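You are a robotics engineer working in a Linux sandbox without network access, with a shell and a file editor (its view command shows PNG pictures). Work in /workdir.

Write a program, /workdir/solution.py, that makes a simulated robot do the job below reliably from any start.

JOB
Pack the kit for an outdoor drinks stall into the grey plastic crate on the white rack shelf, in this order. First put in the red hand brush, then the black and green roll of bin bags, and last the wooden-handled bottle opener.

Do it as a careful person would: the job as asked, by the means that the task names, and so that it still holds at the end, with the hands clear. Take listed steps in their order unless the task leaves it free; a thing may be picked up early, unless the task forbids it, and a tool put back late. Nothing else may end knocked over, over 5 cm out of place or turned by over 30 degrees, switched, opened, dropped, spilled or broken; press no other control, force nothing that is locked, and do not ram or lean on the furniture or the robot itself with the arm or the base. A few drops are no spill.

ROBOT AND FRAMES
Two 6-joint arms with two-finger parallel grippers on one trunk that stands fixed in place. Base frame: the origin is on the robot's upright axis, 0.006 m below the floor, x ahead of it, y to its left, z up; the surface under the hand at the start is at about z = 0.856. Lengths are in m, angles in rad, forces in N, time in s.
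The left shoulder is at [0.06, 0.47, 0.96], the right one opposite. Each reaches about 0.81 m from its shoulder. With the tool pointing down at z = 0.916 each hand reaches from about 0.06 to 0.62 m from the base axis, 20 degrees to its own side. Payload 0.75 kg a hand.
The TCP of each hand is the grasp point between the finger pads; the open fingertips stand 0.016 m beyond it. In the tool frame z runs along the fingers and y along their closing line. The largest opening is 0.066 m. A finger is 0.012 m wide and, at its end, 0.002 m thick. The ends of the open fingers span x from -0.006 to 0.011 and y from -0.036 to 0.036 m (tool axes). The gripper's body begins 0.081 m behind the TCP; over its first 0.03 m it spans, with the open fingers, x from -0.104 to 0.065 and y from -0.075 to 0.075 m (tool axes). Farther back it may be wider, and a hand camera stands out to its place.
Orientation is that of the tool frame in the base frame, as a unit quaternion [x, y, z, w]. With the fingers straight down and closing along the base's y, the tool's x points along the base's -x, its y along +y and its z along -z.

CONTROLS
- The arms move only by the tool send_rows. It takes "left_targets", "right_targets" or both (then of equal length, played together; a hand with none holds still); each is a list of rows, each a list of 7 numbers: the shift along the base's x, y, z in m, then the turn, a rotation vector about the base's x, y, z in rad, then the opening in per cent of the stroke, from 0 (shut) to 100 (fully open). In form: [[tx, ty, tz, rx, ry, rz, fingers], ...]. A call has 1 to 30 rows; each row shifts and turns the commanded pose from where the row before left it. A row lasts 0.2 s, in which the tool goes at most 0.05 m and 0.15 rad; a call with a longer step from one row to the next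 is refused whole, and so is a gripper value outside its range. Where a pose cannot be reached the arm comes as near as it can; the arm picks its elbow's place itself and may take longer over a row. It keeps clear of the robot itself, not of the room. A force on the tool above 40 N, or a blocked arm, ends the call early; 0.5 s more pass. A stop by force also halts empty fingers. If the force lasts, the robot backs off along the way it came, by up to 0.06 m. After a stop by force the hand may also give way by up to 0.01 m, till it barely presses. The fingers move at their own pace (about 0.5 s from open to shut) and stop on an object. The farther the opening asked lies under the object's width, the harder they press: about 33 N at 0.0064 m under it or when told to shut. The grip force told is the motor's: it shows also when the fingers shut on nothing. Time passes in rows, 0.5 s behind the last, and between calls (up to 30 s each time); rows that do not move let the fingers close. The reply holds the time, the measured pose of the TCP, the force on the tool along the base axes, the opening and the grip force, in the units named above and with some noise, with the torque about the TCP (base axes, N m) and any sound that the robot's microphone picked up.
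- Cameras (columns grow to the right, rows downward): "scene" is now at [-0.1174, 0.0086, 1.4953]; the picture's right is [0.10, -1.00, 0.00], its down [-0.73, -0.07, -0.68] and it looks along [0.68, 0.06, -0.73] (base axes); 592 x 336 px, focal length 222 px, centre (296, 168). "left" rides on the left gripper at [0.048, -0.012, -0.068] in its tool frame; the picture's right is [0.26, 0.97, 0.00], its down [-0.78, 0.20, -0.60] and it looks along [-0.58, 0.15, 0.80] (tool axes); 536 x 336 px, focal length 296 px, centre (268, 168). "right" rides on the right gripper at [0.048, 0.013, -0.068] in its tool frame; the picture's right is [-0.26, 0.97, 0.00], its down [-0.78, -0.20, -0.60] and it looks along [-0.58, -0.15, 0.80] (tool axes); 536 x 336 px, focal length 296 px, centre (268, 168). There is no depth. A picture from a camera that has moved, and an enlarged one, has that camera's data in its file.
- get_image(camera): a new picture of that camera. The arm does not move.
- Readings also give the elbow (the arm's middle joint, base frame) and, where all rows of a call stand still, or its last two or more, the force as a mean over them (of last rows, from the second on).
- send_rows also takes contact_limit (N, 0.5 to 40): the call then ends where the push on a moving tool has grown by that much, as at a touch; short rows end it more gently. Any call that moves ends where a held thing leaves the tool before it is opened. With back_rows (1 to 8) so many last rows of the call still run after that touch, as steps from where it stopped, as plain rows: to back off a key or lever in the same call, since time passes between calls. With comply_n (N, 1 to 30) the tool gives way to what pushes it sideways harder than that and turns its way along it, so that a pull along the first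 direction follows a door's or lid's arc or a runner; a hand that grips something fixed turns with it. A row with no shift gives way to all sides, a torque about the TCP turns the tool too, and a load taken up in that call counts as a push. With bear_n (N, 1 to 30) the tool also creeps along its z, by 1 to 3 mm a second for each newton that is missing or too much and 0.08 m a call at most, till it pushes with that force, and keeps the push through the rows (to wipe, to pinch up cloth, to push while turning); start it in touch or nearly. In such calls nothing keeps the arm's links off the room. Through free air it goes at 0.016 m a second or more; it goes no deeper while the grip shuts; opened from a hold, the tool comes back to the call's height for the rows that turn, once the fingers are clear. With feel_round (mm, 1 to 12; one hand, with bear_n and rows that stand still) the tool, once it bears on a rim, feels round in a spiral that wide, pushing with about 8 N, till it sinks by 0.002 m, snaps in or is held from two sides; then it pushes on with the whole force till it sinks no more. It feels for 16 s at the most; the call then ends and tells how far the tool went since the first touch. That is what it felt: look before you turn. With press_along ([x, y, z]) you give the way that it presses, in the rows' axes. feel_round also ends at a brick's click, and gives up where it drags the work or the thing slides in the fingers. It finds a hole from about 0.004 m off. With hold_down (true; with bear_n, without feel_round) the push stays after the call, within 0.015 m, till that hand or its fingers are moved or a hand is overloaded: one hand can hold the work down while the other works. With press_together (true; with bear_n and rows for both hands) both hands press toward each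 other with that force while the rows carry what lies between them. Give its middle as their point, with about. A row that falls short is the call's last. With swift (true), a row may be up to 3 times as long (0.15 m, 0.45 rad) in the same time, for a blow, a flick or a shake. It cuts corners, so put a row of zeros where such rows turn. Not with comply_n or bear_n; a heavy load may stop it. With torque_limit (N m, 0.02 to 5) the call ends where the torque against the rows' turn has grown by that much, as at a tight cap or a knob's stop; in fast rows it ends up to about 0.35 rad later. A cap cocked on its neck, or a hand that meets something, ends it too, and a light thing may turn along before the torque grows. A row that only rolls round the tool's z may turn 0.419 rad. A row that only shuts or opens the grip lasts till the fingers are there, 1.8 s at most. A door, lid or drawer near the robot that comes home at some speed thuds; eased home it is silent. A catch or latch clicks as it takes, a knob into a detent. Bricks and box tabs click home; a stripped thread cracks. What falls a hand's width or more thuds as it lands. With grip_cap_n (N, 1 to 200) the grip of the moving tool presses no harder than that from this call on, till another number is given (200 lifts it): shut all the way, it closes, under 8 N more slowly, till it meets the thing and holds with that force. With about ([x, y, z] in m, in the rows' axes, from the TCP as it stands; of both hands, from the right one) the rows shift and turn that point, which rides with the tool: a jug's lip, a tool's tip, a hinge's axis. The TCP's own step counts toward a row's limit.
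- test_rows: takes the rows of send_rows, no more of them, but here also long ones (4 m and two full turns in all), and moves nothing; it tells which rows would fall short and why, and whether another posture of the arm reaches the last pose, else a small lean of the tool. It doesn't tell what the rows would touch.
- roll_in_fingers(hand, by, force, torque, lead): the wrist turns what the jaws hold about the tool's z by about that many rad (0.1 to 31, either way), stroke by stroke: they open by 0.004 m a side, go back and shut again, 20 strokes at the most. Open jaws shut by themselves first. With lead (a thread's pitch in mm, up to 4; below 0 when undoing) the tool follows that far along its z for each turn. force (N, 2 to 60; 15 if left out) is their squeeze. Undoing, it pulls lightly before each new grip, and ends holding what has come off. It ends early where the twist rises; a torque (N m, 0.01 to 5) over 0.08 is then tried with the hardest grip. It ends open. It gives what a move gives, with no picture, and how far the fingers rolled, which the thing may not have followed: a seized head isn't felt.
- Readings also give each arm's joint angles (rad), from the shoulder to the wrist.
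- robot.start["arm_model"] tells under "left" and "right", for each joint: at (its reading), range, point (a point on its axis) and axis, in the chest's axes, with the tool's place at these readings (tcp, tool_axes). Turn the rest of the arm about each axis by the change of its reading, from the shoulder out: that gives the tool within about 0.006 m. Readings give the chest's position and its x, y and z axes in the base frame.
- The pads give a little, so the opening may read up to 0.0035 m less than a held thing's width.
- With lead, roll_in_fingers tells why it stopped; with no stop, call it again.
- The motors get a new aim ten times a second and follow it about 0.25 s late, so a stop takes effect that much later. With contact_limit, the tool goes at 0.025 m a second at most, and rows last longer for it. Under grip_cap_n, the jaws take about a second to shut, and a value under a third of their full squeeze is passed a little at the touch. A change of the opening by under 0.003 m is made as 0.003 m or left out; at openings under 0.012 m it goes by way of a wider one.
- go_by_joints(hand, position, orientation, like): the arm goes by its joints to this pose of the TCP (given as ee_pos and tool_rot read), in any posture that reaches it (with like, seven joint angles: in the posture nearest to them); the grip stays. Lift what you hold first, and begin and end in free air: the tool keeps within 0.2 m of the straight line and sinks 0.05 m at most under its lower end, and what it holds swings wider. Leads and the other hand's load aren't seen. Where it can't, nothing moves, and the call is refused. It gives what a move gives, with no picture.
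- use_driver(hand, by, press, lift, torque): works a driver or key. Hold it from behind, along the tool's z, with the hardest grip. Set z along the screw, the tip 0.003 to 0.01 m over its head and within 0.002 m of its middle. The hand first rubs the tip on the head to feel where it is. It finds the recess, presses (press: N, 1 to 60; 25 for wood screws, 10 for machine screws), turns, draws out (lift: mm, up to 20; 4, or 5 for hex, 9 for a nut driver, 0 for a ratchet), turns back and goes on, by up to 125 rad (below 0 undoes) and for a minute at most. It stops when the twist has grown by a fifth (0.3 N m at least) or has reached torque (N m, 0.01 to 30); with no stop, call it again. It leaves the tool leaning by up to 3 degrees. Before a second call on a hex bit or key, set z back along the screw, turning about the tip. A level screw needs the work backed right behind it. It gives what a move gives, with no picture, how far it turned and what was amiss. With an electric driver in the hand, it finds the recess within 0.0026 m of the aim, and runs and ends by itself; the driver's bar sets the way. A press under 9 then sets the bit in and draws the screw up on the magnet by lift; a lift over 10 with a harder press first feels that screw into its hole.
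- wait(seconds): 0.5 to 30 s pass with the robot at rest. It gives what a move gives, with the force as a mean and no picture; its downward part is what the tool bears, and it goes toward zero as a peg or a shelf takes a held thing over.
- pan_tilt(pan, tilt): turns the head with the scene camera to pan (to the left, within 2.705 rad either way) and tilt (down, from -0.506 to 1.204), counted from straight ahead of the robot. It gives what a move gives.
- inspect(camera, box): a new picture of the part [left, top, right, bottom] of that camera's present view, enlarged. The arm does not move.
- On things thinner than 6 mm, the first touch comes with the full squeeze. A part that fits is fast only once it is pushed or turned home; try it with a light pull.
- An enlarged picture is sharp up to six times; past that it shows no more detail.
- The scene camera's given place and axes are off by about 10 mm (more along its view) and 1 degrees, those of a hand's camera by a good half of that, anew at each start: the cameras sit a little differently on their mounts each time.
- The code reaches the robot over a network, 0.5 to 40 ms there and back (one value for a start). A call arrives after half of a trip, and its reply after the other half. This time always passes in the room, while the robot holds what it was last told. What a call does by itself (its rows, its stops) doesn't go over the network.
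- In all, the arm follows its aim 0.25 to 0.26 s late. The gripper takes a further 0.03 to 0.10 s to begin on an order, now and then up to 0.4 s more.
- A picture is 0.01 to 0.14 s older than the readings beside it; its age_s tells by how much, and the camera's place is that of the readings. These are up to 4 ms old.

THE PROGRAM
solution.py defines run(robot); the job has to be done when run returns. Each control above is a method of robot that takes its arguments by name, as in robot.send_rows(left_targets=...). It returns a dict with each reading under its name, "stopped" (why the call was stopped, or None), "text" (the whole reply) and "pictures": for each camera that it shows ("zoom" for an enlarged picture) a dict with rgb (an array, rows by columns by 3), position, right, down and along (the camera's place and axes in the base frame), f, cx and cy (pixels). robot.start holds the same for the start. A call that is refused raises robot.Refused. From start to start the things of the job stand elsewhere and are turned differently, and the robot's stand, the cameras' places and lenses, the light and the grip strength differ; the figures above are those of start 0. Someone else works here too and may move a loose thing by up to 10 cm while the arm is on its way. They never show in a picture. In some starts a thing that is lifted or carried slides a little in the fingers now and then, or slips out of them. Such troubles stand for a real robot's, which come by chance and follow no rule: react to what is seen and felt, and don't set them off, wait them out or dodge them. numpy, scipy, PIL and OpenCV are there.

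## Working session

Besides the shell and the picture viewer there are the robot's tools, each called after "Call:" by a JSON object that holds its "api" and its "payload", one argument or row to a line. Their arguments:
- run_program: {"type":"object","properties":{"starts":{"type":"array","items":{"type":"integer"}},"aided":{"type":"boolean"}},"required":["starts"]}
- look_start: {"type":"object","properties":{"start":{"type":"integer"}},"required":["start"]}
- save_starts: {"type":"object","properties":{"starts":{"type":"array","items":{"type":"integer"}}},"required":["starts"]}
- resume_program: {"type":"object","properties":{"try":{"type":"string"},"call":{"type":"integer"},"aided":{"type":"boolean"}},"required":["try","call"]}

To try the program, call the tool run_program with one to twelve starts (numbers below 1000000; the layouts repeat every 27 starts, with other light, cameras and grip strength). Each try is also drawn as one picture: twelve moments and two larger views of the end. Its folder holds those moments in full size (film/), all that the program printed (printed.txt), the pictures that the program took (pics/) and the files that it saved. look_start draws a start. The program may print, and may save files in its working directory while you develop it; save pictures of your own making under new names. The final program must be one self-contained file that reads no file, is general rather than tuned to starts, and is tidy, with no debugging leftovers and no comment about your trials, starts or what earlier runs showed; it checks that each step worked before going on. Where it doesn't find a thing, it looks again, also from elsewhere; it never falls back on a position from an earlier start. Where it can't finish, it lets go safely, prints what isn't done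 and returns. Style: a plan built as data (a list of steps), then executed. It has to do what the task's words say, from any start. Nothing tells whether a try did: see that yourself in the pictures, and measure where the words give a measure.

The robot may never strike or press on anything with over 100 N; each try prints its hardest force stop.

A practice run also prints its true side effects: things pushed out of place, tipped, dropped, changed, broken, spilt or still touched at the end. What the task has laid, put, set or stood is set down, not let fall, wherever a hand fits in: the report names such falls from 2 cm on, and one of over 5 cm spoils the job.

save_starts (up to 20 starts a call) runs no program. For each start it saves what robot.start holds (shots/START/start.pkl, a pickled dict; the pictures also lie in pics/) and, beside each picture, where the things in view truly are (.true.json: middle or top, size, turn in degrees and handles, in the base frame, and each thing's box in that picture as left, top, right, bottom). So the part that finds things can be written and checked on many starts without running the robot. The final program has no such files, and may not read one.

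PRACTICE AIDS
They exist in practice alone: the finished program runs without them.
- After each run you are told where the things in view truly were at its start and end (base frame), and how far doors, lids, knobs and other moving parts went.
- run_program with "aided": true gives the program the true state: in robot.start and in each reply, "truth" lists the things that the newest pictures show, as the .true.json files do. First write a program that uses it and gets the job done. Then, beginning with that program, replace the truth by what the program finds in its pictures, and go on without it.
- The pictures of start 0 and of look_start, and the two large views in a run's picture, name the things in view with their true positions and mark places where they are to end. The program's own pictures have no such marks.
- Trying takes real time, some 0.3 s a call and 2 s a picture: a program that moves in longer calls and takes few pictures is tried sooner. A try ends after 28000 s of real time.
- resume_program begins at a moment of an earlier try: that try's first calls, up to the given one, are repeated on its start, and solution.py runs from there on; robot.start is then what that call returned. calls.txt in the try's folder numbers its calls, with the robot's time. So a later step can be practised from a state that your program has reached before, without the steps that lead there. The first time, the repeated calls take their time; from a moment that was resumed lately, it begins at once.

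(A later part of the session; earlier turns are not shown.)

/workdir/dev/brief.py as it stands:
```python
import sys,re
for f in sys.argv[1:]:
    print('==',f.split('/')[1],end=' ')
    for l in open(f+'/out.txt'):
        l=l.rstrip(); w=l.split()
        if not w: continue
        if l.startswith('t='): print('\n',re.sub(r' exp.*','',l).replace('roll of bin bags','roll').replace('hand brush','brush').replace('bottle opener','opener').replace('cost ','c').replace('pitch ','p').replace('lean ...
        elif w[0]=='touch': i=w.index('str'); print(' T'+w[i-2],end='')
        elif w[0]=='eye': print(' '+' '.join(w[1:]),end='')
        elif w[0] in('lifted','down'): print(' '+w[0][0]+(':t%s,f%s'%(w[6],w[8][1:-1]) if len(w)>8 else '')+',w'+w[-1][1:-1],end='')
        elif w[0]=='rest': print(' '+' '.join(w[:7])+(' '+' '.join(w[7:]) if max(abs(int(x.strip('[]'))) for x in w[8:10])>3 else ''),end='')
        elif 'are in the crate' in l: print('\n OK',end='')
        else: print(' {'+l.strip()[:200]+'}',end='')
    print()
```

```bash
cd /workdir && cat > dev/b.sh <<'E'
python3 dev/brief.py "$@" | sed -e 's/{PRINT Looking again: neither hand[^}]*}/NH/g' -e 's/{PRINT Looking again: stopped[^}]*}//g' -e 's/PRINT Looking again: //g' -e 's/stopped in row [0-9]* //g' -e 's/the held thing left the tool; the comm[a-z]*/SLIP/g' -e 's/{STOPPED t=[0-9]* ([a-z]* hand): the force[^}]*}/FS/g' -e 's/{the [a-z ]* does not lie as it was seen}/!/g' -e 's/, array([^)]*)//g' -e 's/ k0\/0//g' | cut -c1-600
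E
sh dev/b.sh runs/015*
```

```text
== 015_start120  {SURVEY [-5 0 5] [627 453 850 -70]} L[-1 6]0
 t=19 brush left crate c1/41 p-20 l0.15 0.65 | C[2 -2]-1 S1 l:t1,f41,w36 T15(12) d:t30,f-5,w36 rest [-7 -5 13] 5 tilt 90 L[-1 -8]-0
 t=81 roll right relay c0/35 p20 l0.00 0.00 | CNONE ! L[-0 -7]-1
 t=95 roll right relay c0/35 p20 l0.00 0.00 | C[-1 -1]1 S1 l:t159,f32,w49 T-1(16) d:t155,f-10,w49 L[1 0]0
 t=147 roll left crate c0/28 p20 l0.00 0.45 | C[4 3]2 S1 l:t158,f29,w49 T-1(13) d:t127,f1,w49 rest [-1 -1 20] 1 tilt 117 L[1 -2]1
 t=203 opener right relay c0/17 p10 l0.00 0.00 | C[5 2]2 S1 T-5(23) l:t1,f44,w19 T-5(17) d:t2,f0,w19 L[4 2]1
 t=261 opener left crate c1/12 p-20 l0.15 0.00 | C[-8 5]-0 S2 T2(19) {STOPPED t=286 (left hand): SLIP [('[424 -53 914]', '0.580')]}  d:t0,f0,w0 L[3 0]-1
 t=295 opener left crate c1/12 p-20 l0.15 0.00 | C[-3 8]-1 S4 T1(20) l:t12,f39,w19 T-4(15) d:t11,f9,w19 rest [0 -1 2] 2 tilt 0
 OK
== 015_start121  {SURVEY [-2 -1 1] [498 465 843 95]} L[2 -5]-0
 t=18 brush left crate c0/21 p0 l0.00 -0.65 | C[-5 -0]-2 S4 l:t1,f40,w36 T-9(13) d:t40,f-17,w36 rest [1 -10 17] 6 tilt 90 L[8 -1]-0
 t=95 roll right relay c0/17 p30 l0.00 0.00 | C[-3 21]-4 S14 l:t19,f-11,w50 FS T84(37) d:t74,f-6,w49 FS  {CRATE [-1 1]} L[2 0]2
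 t=150 roll left crate c3/8 p-10 l0.45 0.15 | C[-1 -3]1 S5 T-1(30) l:t3,f36,w48 T-1(12) d:t9,f9,w48 rest [4 2 25] 2 tilt 2 L[1 1]0
 t=223 opener left crate c0/2 p-20 l0.00 0.00 | C[10 0]-2 S0 T-0(19) l:t1,f39,w21 T-1(14) d:t0,f12,w21 rest [-7 -1 6] 3 tilt 0
 OK
== 015_start122  {SURVEY [-7 -1 6] [548 398 855 -25]} L[-2 8]1
 t=18 brush left crate c1/35 p-20 l0.15 0.65 | C[5 2]-1 S2 l:t1,f37,w36 T14(9) d:t36,f-3,w36 rest [-9 3 12] 4 tilt 90 L[7 6]-1
 t=78 roll right relay c0/28 p20 l0.00 0.00 | CNONE ! L[6 6]-1
 t=91 roll right relay c0/25 p20 l0.00 0.00 | C[-11 -2]1 S1 l:t4,f38,w50 T2(15) d:t2,f-1,w50 L[5 -3]2
 t=151 roll left crate c1/10 p30 l0.00 0.30 | C[13 13]-5 S2 l:t7,f37,w50 T4(10) d:t23,f6,w50 rest [9 -8 19] 2 tilt 56 L[3 4]1
 t=204 opener left crate c2/6 p-20 l0.15 0.15 | C[-9 0]-1 S1 T-1(20) l:t11,f42,w20 T-3(16) d:t0,f13,w20 rest [5 -6 1] 2 tilt 0
 OK
== 015_start123  {SURVEY [-1 -1 -1] [556 401 844 -35]} L[2 -4]-1
 t=20 brush right crate c3/28 p-20 l0.45 -0.75 | C[-5 -7]1 S2 l:t2,f27,w38 T12(10) d:t48,f0,w38 rest [3 6 19] -0 tilt 90 L[2 4]-2
 t=86 roll right crate c1/18 p-20 l0.15 0.45 | C[-1 -7]0 S0 {STOPPED t=102 (right hand): SLIP [('[222 390 1153]', '0.431'), ('[460 -298 916]', '0.472')]}  d:t2,f-1,w0 L[5 4]-2
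 t=111 roll right crate c0/18 p-20 l0.15 0.45 | C[-6 1]-2 S1 l:t5,f38,w49 T-2(10) d:t17,f7,w48 rest [-5 12 27] -1 tilt 2 L[2 -0]-0
 t=170 opener right crate c4/12 p20 l0.15 0.00 | CNONE ! L[2 -0]-0
 t=183 opener right crate c3/12 p20 l0.15 0.00 | CNONE ! L[1 -1]-0
 t=196 opener right crate c3/12 p20 l0.15 0.00 | CNONE S1 T0(26) l:t8,f39,w19 T-0(16) d:t6,f11,w19 rest [-1 -4 8] -0 tilt 0
 OK
== 015_start124  {SURVEY [-1 1 1] [492 422 843 60]} L[2 2]1
 t=20 brush left crate c1/32 p30 l0.15 0.65 | CNONE ! L[2 3]1
 t=48 brush left crate c1/32 p30 l0.15 0.65 | CNONE ! L[2 3]1
 t=64 brush left crate c1/32 p30 l0.15 0.65 | CNONE S3 l:t5,f38,w38 T-0(15) d:t43,f-17,w38 rest [4 5 17] -2 tilt 90 L[-2 4]-1
 t=130 roll right relay c0/25 p20 l0.00 0.00 | C[7 4]1 S1 l:t4,f40,w49 T-9(19) d:t2,f-1,w46 {TEXT right hand out of reach, approached as far as the arm can: row 1 (row 1: the arm can't take that pose from this posture; short by 0.0 m and 0.052 rad)} L[-2 3]0
 t=187 roll left crate c2/14 p40 l0.00 0.00 | C[-8 2]-3 S4 l:t4,f39,w50 T8(8) d:t3,f11,w50 rest [5 -2 25] -1 tilt 2 L[0 0]-0
 t=243 opener right relay c0/13 p-20 l0.00 0.00 | C[-6 -7]1 S4 T2(26) l:t2,f38,w19 T-2(20) d:t1,f-1,w19 L[5 1]2
 t=298 opener left crate c0/5 p-20 l0.00 0.15 | C[-3 5]2 S0 T2(18) l:t1,f39,w19 T2(15) d:t9,f10,w19 rest [4 -1 6] -2 tilt 0
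 OK
== 015_start125  {the crate is not to be seen clearly} {the crate is not to be seen clearly} {the crate is not to be seen clearly} {the crate is not to be seen clearly} {PRINT Stopped: the crate and its shelf were not found. Not done: find the crate; put the hand brush into the crate; put the roll of bin bags into the crate; put the bottle opener into the crate; leave}
== 015_start126  {SURVEY [12 1 11] [502 394 855 20]} L[-4 -8]0
 t=20 brush left crate c1/31 p-20 l0.15 -0.75 | C[13 1]-2 S0 l:t0,f40,w37 T10(9) d:t44,f-3,w37 rest [-13 5 7] -4 tilt 90 L[3 10]-1
 t=88 roll right crate c0/15 p-30 l0.00 -0.15 | C[28 -4]-1 S3 l:t5,f42,w50 T-3(13) d:t4,f10,w50 rest [-32 -2 15] -1 tilt 2 L[9 11]1
 t=147 opener right relay c0/14 p0 l0.00 0.00 | C[7 -1]1 S0 T-12(24) {the bottle opener is not in the fingers} d:t0,f0,w0 L[9 12]1
 t=185 opener right relay c0/14 p0 l0.00 0.00 | C[7 -2]0 S1 T-12(29) l:t2,f51,w19 T-12(19) d:t1,f-1,w19 L[13 -5]1
 t=253 opener left crate c1/8 p-20 l0.00 0.15 | C[19 0]1 S0 T-14(14) l:t1,f54,w19 T-10(18) d:t10,f10,w19 rest [-26 -2 -5] 1 tilt 0
 OK
== 015_start127  {SURVEY [-1 2 -0] [602 451 856 50]} L[-4 -4]-0
 t=18 brush left crate c0/61 p-10 l0.15 -0.75 | C[7 -14]1 S0 l:t1,f41,w36 T9(13) d:t36,f-27,w36 rest [-5 3 18] 0 tilt 90 L[3 6]2
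 t=106 roll right relay c3/56 p20 l0.45 0.00 | CNONE ! L[3 8]2 NH L[3 8]2 NH L[3 8]2 NH L[3 8]2 NH L[3 8]2 NH L[3 8]2 NH L[3 8]2 NH L[2 7]2 NH L[3 8]2 NH L[3 8]2 NH L[3 7]2 NH L[4 8]3 NH L[3 8]2 NH {PRINT Stopped: the roll of bin bags is still outside the crate. Not done: put the roll of bin bags into the crate; put the bottle opener into the crate; leave the crate in its place}
== 015_start128  {SURVEY [-3 -2 1] [520 379 848 -25]} L[4 5]1
 t=20 brush left crate c1/44 p-20 l0.15 0.75 | C[3 -0]2 S1 l:t1,f41,w36 T-7(12) d:t46,f-10,w36 rest [4 8 17] 1 tilt 90 L[-1 8]-0
 t=98 roll right relay c0/28 p10 l0.00 0.00 | C[-2 4]0 S3 l:t1,f39,w49 T-12(30) d:t14,f-4,w45 L[4 3]-1
 t=156 roll left crate c1/21 p-30 l0.00 -0.30 | C[6 -11]-0 S5 l:t4,f39,w49 T-1(11) d:t21,f6,w49 rest [-4 0 25] -1 tilt 2 L[0 2]0
 t=212 opener right relay c0/11 p-10 l0.00 0.00 | C[-4 5]0 S2 T-0(34) FS  d:t0,f0,w34 L[2 1]-1
 t=242 opener right relay c0/11 p-10 l0.00 0.00 | C[-4 4]-0 S1 T-0(32) l:t1,f43,w19 T-0(21) d:t1,f-1,w19 L[2 3]2
 t=298 opener left crate c0/4 p-20 l0.00 0.00 | C[6 -9]2 S3 T-2(16) l:t1,f46,w19 T-2(15) d:t0,f12,w19 rest [-3 5 5] -3 tilt 0
 OK
== 015_start129  {SURVEY [-2 3 1] [571 369 849 -70]} L[-0 -5]-0
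 t=20 brush left crate c1/16 p0 l0.30 -0.85 | C[-3 -2]-4 S5 l:t3,f40,w36 T2(10) d:t46,f-9,w36 rest [-0 5 17] 3 tilt 90 L[6 2]-1
 t=91 roll right crate c0/12 p30 l0.00 0.00 | C[-13 6]-1 SNONE ! L[4 3]-1
 t=108 roll right crate c0/12 p30 l0.00 0.00 | C[-16 7]-0 S6 l:t2,f40,w49 T-6(11) d:t4,f10,w49 rest [-4 1 25] -1 tilt 2 L[3 2]0
 t=171 opener left crate c1/4 p-20 l0.15 0.15 | C[3 -0]-3 S2 T-2(17) l:t7,f46,w20 T-1(9) d:t1,f11,w20 rest [-3 -0 5] 3 tilt 0
 OK
== 015_start130  {SURVEY [-3 4 2] [602 480 847 -40]} L[-1 -5]-1 {SLIDE [-80 0 0] 1.1 left [688 175 847 1347]} {CRATE [-1 2]} {slid [-72 7 0] [616 182 847 1332]} L[0 -5]-1
 t=72 brush left crate c1/35 p0 l0.30 -0.85 | C[-3 -4]-2 S2 l:t3,f37,w37 T-8(16) d:t46,f-13,w36 rest [-2 1 16] 3 tilt 90 L[-1 8]1
 t=146 roll right relay c1/31 p40 l0.00 0.00 | C[-3 -2]1 S6 l:t7,f32,w49 T-1(6) d:t7,f-2,w49 L[-2 1]-1
 t=200 roll left crate c1/15 p-30 l0.15 0.15 | C[2 -1]-2 S1 l:t5,f39,w49 {CRATE [-2 4]} T-0(16) d:t7,f10,w49 rest [-2 -1 25] 2 tilt 2 L[5 2]0
 t=262 opener right relay c0/25 p0 l0.00 0.00 | C[-7 4]-3 S3 T-1(23) l:t1,f42,w20 T-1(22) d:t1,f-1,w20 L[5 1]-0
 t=328 opener left crate c2/17 p-10 l0.15 0.60 | C[2 2]-2 S3 T-2(16) l:t8,f46,w20 T-2(13) d:t27,f7,w20 rest [-0 3 5] 1 tilt 0 {SLIDE [72 -7 0] 1.1 left [613 185 847 1320]} {CRATE [-2 4]} {slid [-8 -1 0] [677 177 847 1335]}
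 OK
== 015_start131  {SURVEY [0 -1 -0] [516 409 848 10]} L[1 -3]-0
 t=20 brush right crate c2/26 p-20 l0.30 -0.75 | C[-5 -2]-0 S1 l:t1,f35,w35 T13(14) d:t45,f-7,w35 rest [8 -1 18] -2 tilt 90 L[4 2]2
 t=84 roll right crate c0/20 p20 l0.00 -0.45 | C[3 -6]-0 S1 l:t4,f37,w48 T2(12) d:t23,f6,w48 rest [-3 -7 26] -1 tilt 2 L[0 0]-0
 t=138 opener right crate c11/17 p-30 l0.15 0.00 | C[-18 0]0 S1 T6(24) l:t11,f35,w21 T6(12) d:t10,f10,w21 rest [13 1 7] 0 tilt 0
 OK
```

```bash
cd /workdir; ls; ls parts dev runs | head -150; wc -l parts/*.py
```

```text
dev
parts
pics
runs
shots
solution.py
start0
dev:
aided.py
b.sh
brief.py
build.sh
cal.py
ed.py
eyes_aided.py
g.py
lib0.py
load.py
logger.py
mkset.py
mont.py
probe3.py
probe4.py
probe5.py
rect.py
rect2.py
set.pkl
show.py
t1.py
t10.py
t11.py
t12.py
t13.py
t14.py
t15.py
t16.py
t17.py
t18.py
t19.py
t2.py
t20.py
t21.py
t22.py
t23.py
t24.py
t25.py
t26.py
t27.py
t28.py
t29.py
t3.py
t30.py
t31.py
t32.py
t33.py
t34.py
t35.py
t36.py
t4.py
t5.py
t6.py
t7.py
t8.py
t9.py
tab.py
v1.py
v2.py
xs.pkl

parts:
00_head.py
10_crate.py
20_things.py
30_find.py
35_rack.py
40_arm.py
50_plan.py
60_body.py
65_eyes.py
70_job.py

runs:
002_start1
004_start0
005_start0
006_start0
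006_start1
006_start2
006_start3
007_start0
007_start12
008_start0
008_start12
008_start5
008_start7
009_start0
010_start12
010_start5
011_start13
011_start22
011_start24
012_start54
012_start55
012_start57
012_start58
012_start59
012_start63
012_start66
012_start73
012_start74
013_start104
013_start81
013_start85
013_start91
014_start108
014_start109
014_start110
014_start111
014_start112
014_start113
014_start114
014_start115
014_start116
014_start117
014_start118
014_start119
015_start120
015_start121
015_start122
015_start123
015_start124
015_start125
015_start126
015_start127
015_start128
015_start129
015_start130
015_start131
  174 parts/00_head.py
  140 parts/10_crate.py
   92 parts/20_things.py
  142 parts/30_find.py
   92 parts/35_rack.py
  154 parts/40_arm.py
  419 parts/50_plan.py
  159 parts/60_body.py
  162 parts/65_eyes.py
  249 parts/70_job.py
 1783 total
```

```bash
cd /workdir; cat parts/00_head.py parts/10_crate.py parts/20_things.py
```

```text
"""Pack the hand brush, the roll of bin bags and the bottle opener into the crate.

The head camera finds the crate and the things; the hand cameras centre each grip.
A thing that the picking arm cannot bring into the crate is first set down on the
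shelf where the other arm can take it.  Lengths are in m, angles in rad.
"""
import functools
import itertools
from dataclasses import dataclass, replace

import cv2
import numpy as np
from scipy.ndimage import map_coordinates
from scipy.optimize import least_squares, minimize
from scipy.spatial.transform import Rotation


class Trouble(Exception):
    """A step did not work."""


# ---------------------------------------------------------------- geometry

X, Y, Z = np.eye(3)


def turn(rotvec):
    """Rotation matrices for rotation vectors of any leading shape."""
    rotvec = np.asarray(rotvec, float)
    flat = Rotation.from_rotvec(rotvec.reshape(-1, 3)).as_matrix()
    return flat.reshape(rotvec.shape + (3,))


def about(axis, angle):
    return turn(np.asarray(angle, float)[..., None] * axis)


def turn_between(start, end):
    return Rotation.from_matrix(end @ np.swapaxes(start, -1, -2)).as_rotvec()


def norm(vectors):
    return np.linalg.norm(vectors, axis=-1)


def unit(vectors):
    return vectors / np.maximum(norm(vectors), 1e-9)[..., None]


def wrap(angle, period=2 * np.pi):
    return (angle + period / 2) % period - period / 2


def grid(*axes):
    """All combinations of the given values, one per row."""
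    return np.stack(np.meshgrid(*axes, indexing="ij"), -1).reshape(-1, len(axes)).astype(float)


def span(half, step):
    """Values from -half to half that include zero."""
    count = int(round(half / step))
    return np.arange(-count, count + 1) * step


def placed(points, pose):
    """Points of an upright thing in the base frame; a pose is [x, y, z, yaw]."""
    pose = np.asarray(pose, float)
    return points @ np.swapaxes(about(Z, pose[..., 3]), -1, -2) + pose[..., None, :3]


def local(points, pose):
    return (points - pose[:3]) @ about(Z, pose[3])


def along_lines(lines, step):
    """Evenly spaced points on line segments, and the direction at each."""
    points, directions = [], []
    for a, b in np.asarray(lines, float):
        count = max(1, int(round(norm(b - a) / step)))
        points += [a + (b - a) * (i + 0.5) / count for i in range(count)]
        directions += [unit(b - a)] * count
    return np.array(points), np.array(directions)


# ---------------------------------------------------------------- pictures

@dataclass
class View:
    """A picture with its camera; the columns of axes are right, down and along."""
    rgb: np.ndarray
    position: np.ndarray
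    axes: np.ndarray
    f: float
    centre: np.ndarray

    @classmethod
    def of(cls, picture):
        axes = np.stack([picture["right"], picture["down"], picture["along"]], 1)
        return cls(np.asarray(picture["rgb"], np.uint8), np.array(picture["position"], float),
                   Rotation.from_matrix(axes).as_matrix(), picture["f"],
                   np.array([picture["cx"], picture["cy"]]) - 0.5)

    @property
    def size(self):
        return np.array(self.rgb.shape[1::-1])

    def mounted(self, offset):
        """The view with the camera shifted and turned in its own axes."""
        return replace(self, position=self.position + self.axes @ offset[:3],
                       axes=self.axes @ turn(offset[3:]))

    def project(self, points):
        seen = (points - self.position) @ self.axes
        return self.centre + self.f * seen[..., :2] / np.maximum(seen[..., 2:], 0.005)

    def rays(self, pixels):
        return unit((pixels - self.centre) / self.f @ self.axes[:, :2].T + self.axes[:, 2])

    def on_plane(self, pixels, height):
        rays = self.rays(pixels)
        return self.position + rays * (height - self.position[2]) / np.minimum(rays[..., 2:], -0.05)

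    def shows(self, pixels, border=0):
        return ((pixels >= border) & (pixels <= self.size - 1 - border)).all(-1)

    def edges(self, points, directions):
        """Pixels of edge points, and the normal of the edge at each."""
        pixels = self.project(points)
        tangent = unit(self.project(points + 0.001 * directions) - pixels)
        return pixels, tangent[..., ::-1] * [1, -1]


def sample(image, pixels):
    """Nearest values of an image; zero outside it."""
    padded = np.pad(image, [(1, 1), (1, 1)] + [(0, 0)] * (image.ndim - 2))
    column = np.clip(pixels[..., 0] + 1.5, 0, image.shape[1] + 1).astype(np.int32)
    row = np.clip(pixels[..., 1] + 1.5, 0, image.shape[0] + 1).astype(np.int32)
    return padded[row, column]


def blur(image, sigma):
    return cv2.GaussianBlur(image.astype(np.float32), (0, 0), sigma)


def edge_field(rgb, sigma=0.9):
    """Edge strength (0 to 1) times cosine and sine of twice the gradient's angle."""
    level = blur(np.log(rgb.mean(2) + 10), sigma)
    gy, gx = np.gradient(level)
    power = gx * gx + gy * gy
    floor = max(0.012 ** 2, 8 * np.percentile(power, 30))
    return np.dstack([gx * gx - gy * gy, 2 * gx * gy]) / (power + floor)[..., None]


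def doubled(normals):
    nx, ny = normals[..., 0], normals[..., 1]
    return np.stack([nx * nx - ny * ny, 2 * nx * ny], -1)


def edge_support(field, pixels, normals):
    return (sample(field, pixels) * doubled(normals)).sum(-1)


def nearest_edges(level, pixels, normals, reach):
    """The strongest step of an image near each pixel along its normal, and its size."""
    offsets = span(reach, 0.25)

    def values(shift):
        at = pixels[:, None] + (offsets + shift)[None, :, None] * normals[:, None]
        return map_coordinates(level, [at[..., 1], at[..., 0]], order=1, mode="nearest")

    step = np.abs(values(0.75) - values(-0.75))
    best = step.argmax(1)
    strength = step.max(1) * (best > 0) * (best < len(offsets) - 1)
    return pixels + offsets[best, None] * normals, strength


# ---------------------------------------------------------------- finding the crate

CRATE_OUTER = np.array([0.2, 0.15])
CRATE_INNER = np.array([0.188, 0.138])
CRATE_HEIGHT = 0.17
CRATE_FLOOR = 0.012


def crate_lines():
    """The crate's edges: those of its frame, and those of its slots and holes."""
    frame, holes = [], []

    def rectangle(middle, u, v, ends=True):
        holes.extend((middle + s * u - v, middle + s * u + v) for s in (-1, 1))
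        if ends:
            holes.extend((middle + s * v - u, middle + s * v + u) for s in (-1, 1))

    columns = (np.arange(8) - 3.5) * 0.0427, (np.arange(5) - 2) * 0.048
    for (i, j), side in itertools.product(((0, 1), (1, 0)), (-1, 1)):
        run, out = np.eye(3)[i], side * np.eye(3)[j]
        half, outer, inner = (CRATE_OUTER[i] - 0.02) * run, CRATE_OUTER[j], CRATE_INNER[j]
        for offset, z in ((outer - 0.001, CRATE_HEIGHT - 0.001), (inner, CRATE_HEIGHT - 0.001),
                          (outer, 0.146), (outer, 0.014)):
            frame.append((offset * out + z * Z - half, offset * out + z * Z + half))
        wall = (inner + 0.002) * out
        rows = (0.056, 0.108) if i == 0 else (0.056,)
        for column, slot, z in itertools.product(columns[i], (-0.011, 0, 0.011), rows):
            rectangle(wall + (column + slot) * run + z * Z, 0.0033 * run, 0.0205 * Z, slot == 0)
        if i == 1:
            rectangle(wall + 0.124 * Z, 0.045 * run, 0.015 * Z)
    for x, y in grid(*columns):
        rectangle(np.array([x, y, CRATE_FLOOR]), 0.0125 * X, 0.0125 * Y)
    return frame, holes


def crate_model(frame_step, hole_step):
    parts = [along_lines(lines, step) for lines, step in zip(crate_lines(), (frame_step, hole_step))]
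    return [np.concatenate(both) for both in zip(*parts)]


CRATE_POINTS, CRATE_DIRECTIONS = crate_model(0.008, 0.02)


def crate_hull(pose, margin):
    """Points that fill the crate's outer shape."""
    half = CRATE_OUTER + margin
    return placed(grid(*np.linspace([*-half, 0], [*half, CRATE_HEIGHT + margin], 9).T), pose)


def crate_visible(view, pose):
    """Indices of the crate's edge points that its own walls do not hide."""
    eye, points = local(view.position, pose), CRATE_POINTS
    rise = (CRATE_HEIGHT - points[:, 2:]) / (eye[2] - points[:, 2:])
    through_top = (np.abs(points + (eye - points) * rise)[:, :2] < CRATE_INNER).all(1)
    inside = (np.abs(points[:, :2]) < CRATE_INNER + 0.003).all(1)
    facing = ((np.abs(points[:, :2]) >= CRATE_INNER)
              & (eye[:2] * np.sign(points[:, :2]) > CRATE_OUTER + 0.2)).any(1)
    return np.flatnonzero((through_top & inside) | facing | (points[:, 2] > CRATE_HEIGHT - 0.005))


def crate_edges(view, poses, chosen):
    poses = np.asarray(poses)
    return view.edges(placed(CRATE_POINTS[chosen], poses),
                      placed(CRATE_DIRECTIONS[chosen], poses * [0, 0, 0, 1]))


def best_crate_pose(view, field, poses, count):
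    chosen = crate_visible(view, poses.mean(0))
    chosen = np.random.default_rng(0).permutation(chosen)[:count]
    support = edge_support(field, *crate_edges(view, poses, chosen)).mean(-1)
    return support.max(), poses[support.argmax()]


def search_crate(view, middle, reach, yaws):
    """The crate's pose within reach of a point on the shelf, and its edge support."""
    field = edge_field(view.rgb)
    pixels_per_m = view.f / norm(middle - view.position)
    coarse, medium = blur(field, 0.006 * pixels_per_m), blur(field, 0.002 * pixels_per_m)
    places = grid(span(reach, 0.012), span(reach, 0.012), [0], [0])
    found = [best_crate_pose(view, coarse, places + [*middle, yaw], 250) for yaw in yaws]
    sight = (middle - view.position) / (middle - view.position)[2]
    near = grid(span(0.032, 0.004), span(0.016, 0.004), span(0.018, 0.009), span(0.03, 0.015))
    fine = grid(span(0.004, 0.002), span(0.012, 0.002), span(0.006, 0.003), span(0.014, 0.007))
    refined = []
    for _, pose in sorted(found, key=lambda item: -item[0])[:4]:
        for steps, edges, count in ((near, medium, 500), (fine, field, 800)):
            along_sight = steps[:, 2:3] * [*sight[:2], 0, 0]
            support, pose = best_crate_pose(view, edges, pose + steps + along_sight, count)
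        refined.append((support, pose))
    return max(refined, key=lambda item: item[0])


def settle_crate(view, pose):
    """The best pose close to the given one on the same shelf, and its edge support."""
    field = edge_field(view.rgb)
    for reach, step, edges in ((0.021, 0.003, blur(field, 1.0)), (0.004, 0.001, field)):
        poses = pose + grid(span(reach, step), span(reach, step), [0], span(2.5 * reach, 4 * step))
        support, pose = best_crate_pose(view, edges, poses, 800)
    return support, pose


def crate_support(view, pose):
    pixels, normals = crate_edges(view, pose, crate_visible(view, pose))
    return edge_support(edge_field(view.rgb), pixels, normals).mean()


def fit_crate(views, pose):
    """Fit the crate's pose and the head camera's mount to the edges in several views."""
    chosen = [crate_visible(view, pose) for view in views]
    levels = [blur(np.log(view.rgb.mean(2) + 10), 0.8) for view in views]
    spread = np.array([0.05, 0.05, 0.03, 0.1, 0.01, 0.01, 0.02, 0.02, 0.02, 0.02])

    def edges(x):
        return [crate_edges(view.mounted(x[4:]), pose + x[:4], some) for view, some in zip(views, chosen)]

    def aligned(view, level, pixels, normals):
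        field, middle, best = edge_field(view.rgb), pixels.mean(0), (-np.inf, None)
        shifts = grid(*[span(0.025 * view.f, 1.0)] * 2)
        for angle, scale in grid(span(0.012, 0.012), 1 + span(0.012, 0.012)):
            turned = middle + scale * (pixels - middle) @ about(Z, angle)[:2, :2]
            support = edge_support(field, turned[::3] + shifts[:, None], normals[::3]).mean(1)
            best = max(best, (support.max(), turned + shifts[support.argmax()]), key=lambda item: item[0])
        return best[1], view.shows(pixels, 4) * 0.3

    def snapped(view, level, pixels, normals):
        goal, strength = nearest_edges(level, pixels, normals, max(1.5, 0.003 * view.f))
        return goal, view.shows(pixels, 4) * strength / (strength + 0.05)

    def misfit(x, goals):
        off = [((pixels - goal) * normals).sum(1) * weight
               for (pixels, normals), (goal, weight) in zip(edges(x), goals)]
        return np.concatenate(off + [x / spread])

    x = np.zeros(10)
    for match in ([aligned] + [snapped] * 4) * 2 + [snapped] * 2:
        goals = [match(view, level, *seen) for view, level, seen in zip(views, levels, edges(x))]
        x = least_squares(misfit, x, args=(goals,), x_scale=spread, loss="soft_l1", f_scale=0.5, max_nfev=6).x
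    return pose + x[:4], x[4:]


# ---------------------------------------------------------------- the things

def tube(*sections):
    """Corners of a convex, rounded bar through sections of x, half width, bottom and top."""
    angles = np.radians(np.arange(15, 360, 30))
    across, up = (np.sign(wave) * np.abs(wave) ** 0.7 for wave in (np.cos(angles), np.sin(angles)))
    return np.concatenate([np.column_stack([np.full(len(up), x), half * across, low + (high - low) * (1 + up) / 2])
                           for x, half, low, high in sections])


@dataclass(frozen=True, eq=False)
class Looks:
    """How a thing is known in a picture.

    The convex parts of its body have its main colour, and those of its trim tell its ends apart.
    An area of least_mark in its most telling colour shows from any side.
    """
    body: tuple
    colour: str
    mark: str
    least_mark: float
    trim: tuple = ()
    trim_colour: str = "wire"
    size_spread: float = 0.015

    @property
    def middle(self):
        corners = np.concatenate(self.body)
        return (corners.min(0) + corners.max(0)) / 2


@dataclass(frozen=True, eq=False)
class Kind:
    """A thing in one way of lying; x runs along it and z up from what it rests on."""
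    name: str
    size: tuple
    looks: Looks
    grip_points: tuple
    grip_width: float
    max_pitch: float
    max_lean: float
    rolls: bool = False
    laid: tuple = ()


BRUSH_LOOKS = Looks(
    body=(tube((-0.14, 0.007, 0.062, 0.078), (-0.12, 0.011, 0.058, 0.08), (0.002, 0.0105, 0.053, 0.075)),
          tube((-0.018, 0.017, 0.046, 0.068), (0.104, 0.017, 0.046, 0.069), (0.138, 0.013, 0.049, 0.068))),
    colour="red", mark="red", least_mark=2.5e-4,
    trim=(tube((-0.012, 0.017, 0.0, 0.046), (0.139, 0.016, 0.0, 0.046)),), trim_colour="straw")
ROLL_LOOKS = Looks(
    body=(tube((-0.094, 0.023, 0.02, 0.031), (-0.06, 0.0255, 0.0, 0.052),
               (0.06, 0.0255, 0.0, 0.052), (0.094, 0.023, 0.02, 0.031)),),
    colour="black", mark="print", least_mark=1.5e-5)
OPENER_LOOKS = Looks(
    body=(tube((-0.068, 0.01, 0.0, 0.014), (0.016, 0.01, 0.0, 0.014)),),
    colour="wood", mark="wood", least_mark=2e-4, size_spread=0.05,
    trim=(tube((0.02, 0.01, 0.004, 0.009), (0.05, 0.021, 0.004, 0.009), (0.068, 0.02, 0.004, 0.009)),))


def rolled_brush(quarters, grip_point):
    """The brush on its side or back, where it is taken by the handle."""
    size = (0.284, 0.078, 0.036) if quarters % 2 else (0.284, 0.036, 0.078)
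    body, trim = (tuple((part - 0.039 * Z) @ about(X, quarters * np.pi / 2).T + size[2] / 2 * Z for part in parts)
                  for parts in (BRUSH_LOOKS.body, BRUSH_LOOKS.trim))
    return Kind("hand brush", size, replace(BRUSH_LOOKS, body=body, trim=trim), (grip_point,),
                grip_width=0.022, max_pitch=0.7, max_lean=0.15)


BRUSH = Kind("hand brush", (0.284, 0.036, 0.078), BRUSH_LOOKS, ((0.03, 0, 0.055), (0.05, 0, 0.055)),
             grip_width=0.034, max_pitch=0.7, max_lean=0.45,
             laid=tuple(rolled_brush(side, (-0.04, -0.027 * side, 0.02)) for side in (1, -1)))
ROLL = Kind("roll of bin bags", (0.19, 0.05, 0.053), ROLL_LOOKS, ((0, 0, 0.029),),
            grip_width=0.05, max_pitch=0.875, max_lean=0.6, rolls=True)
OPENER = Kind("bottle opener", (0.14, 0.044, 0.014), OPENER_LOOKS, ((-0.015, 0, 0.017), (-0.04, 0, 0.017)),
              grip_width=0.021, max_pitch=0.7, max_lean=0.15)
WAYS_OF_LYING = {BRUSH.name: (BRUSH, *BRUSH.laid, rolled_brush(2, (-0.04, 0, 0.017))),
                 ROLL.name: (ROLL,), OPENER.name: (OPENER,)}


@dataclass
class Thing:
    kind: Kind
    pose: np.ndarray
    scale: float = 1.0

    @property
    def middle(self):
        """The middle of its coloured body."""
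        return placed(self.kind.looks.middle[None], self.pose)[0]
```

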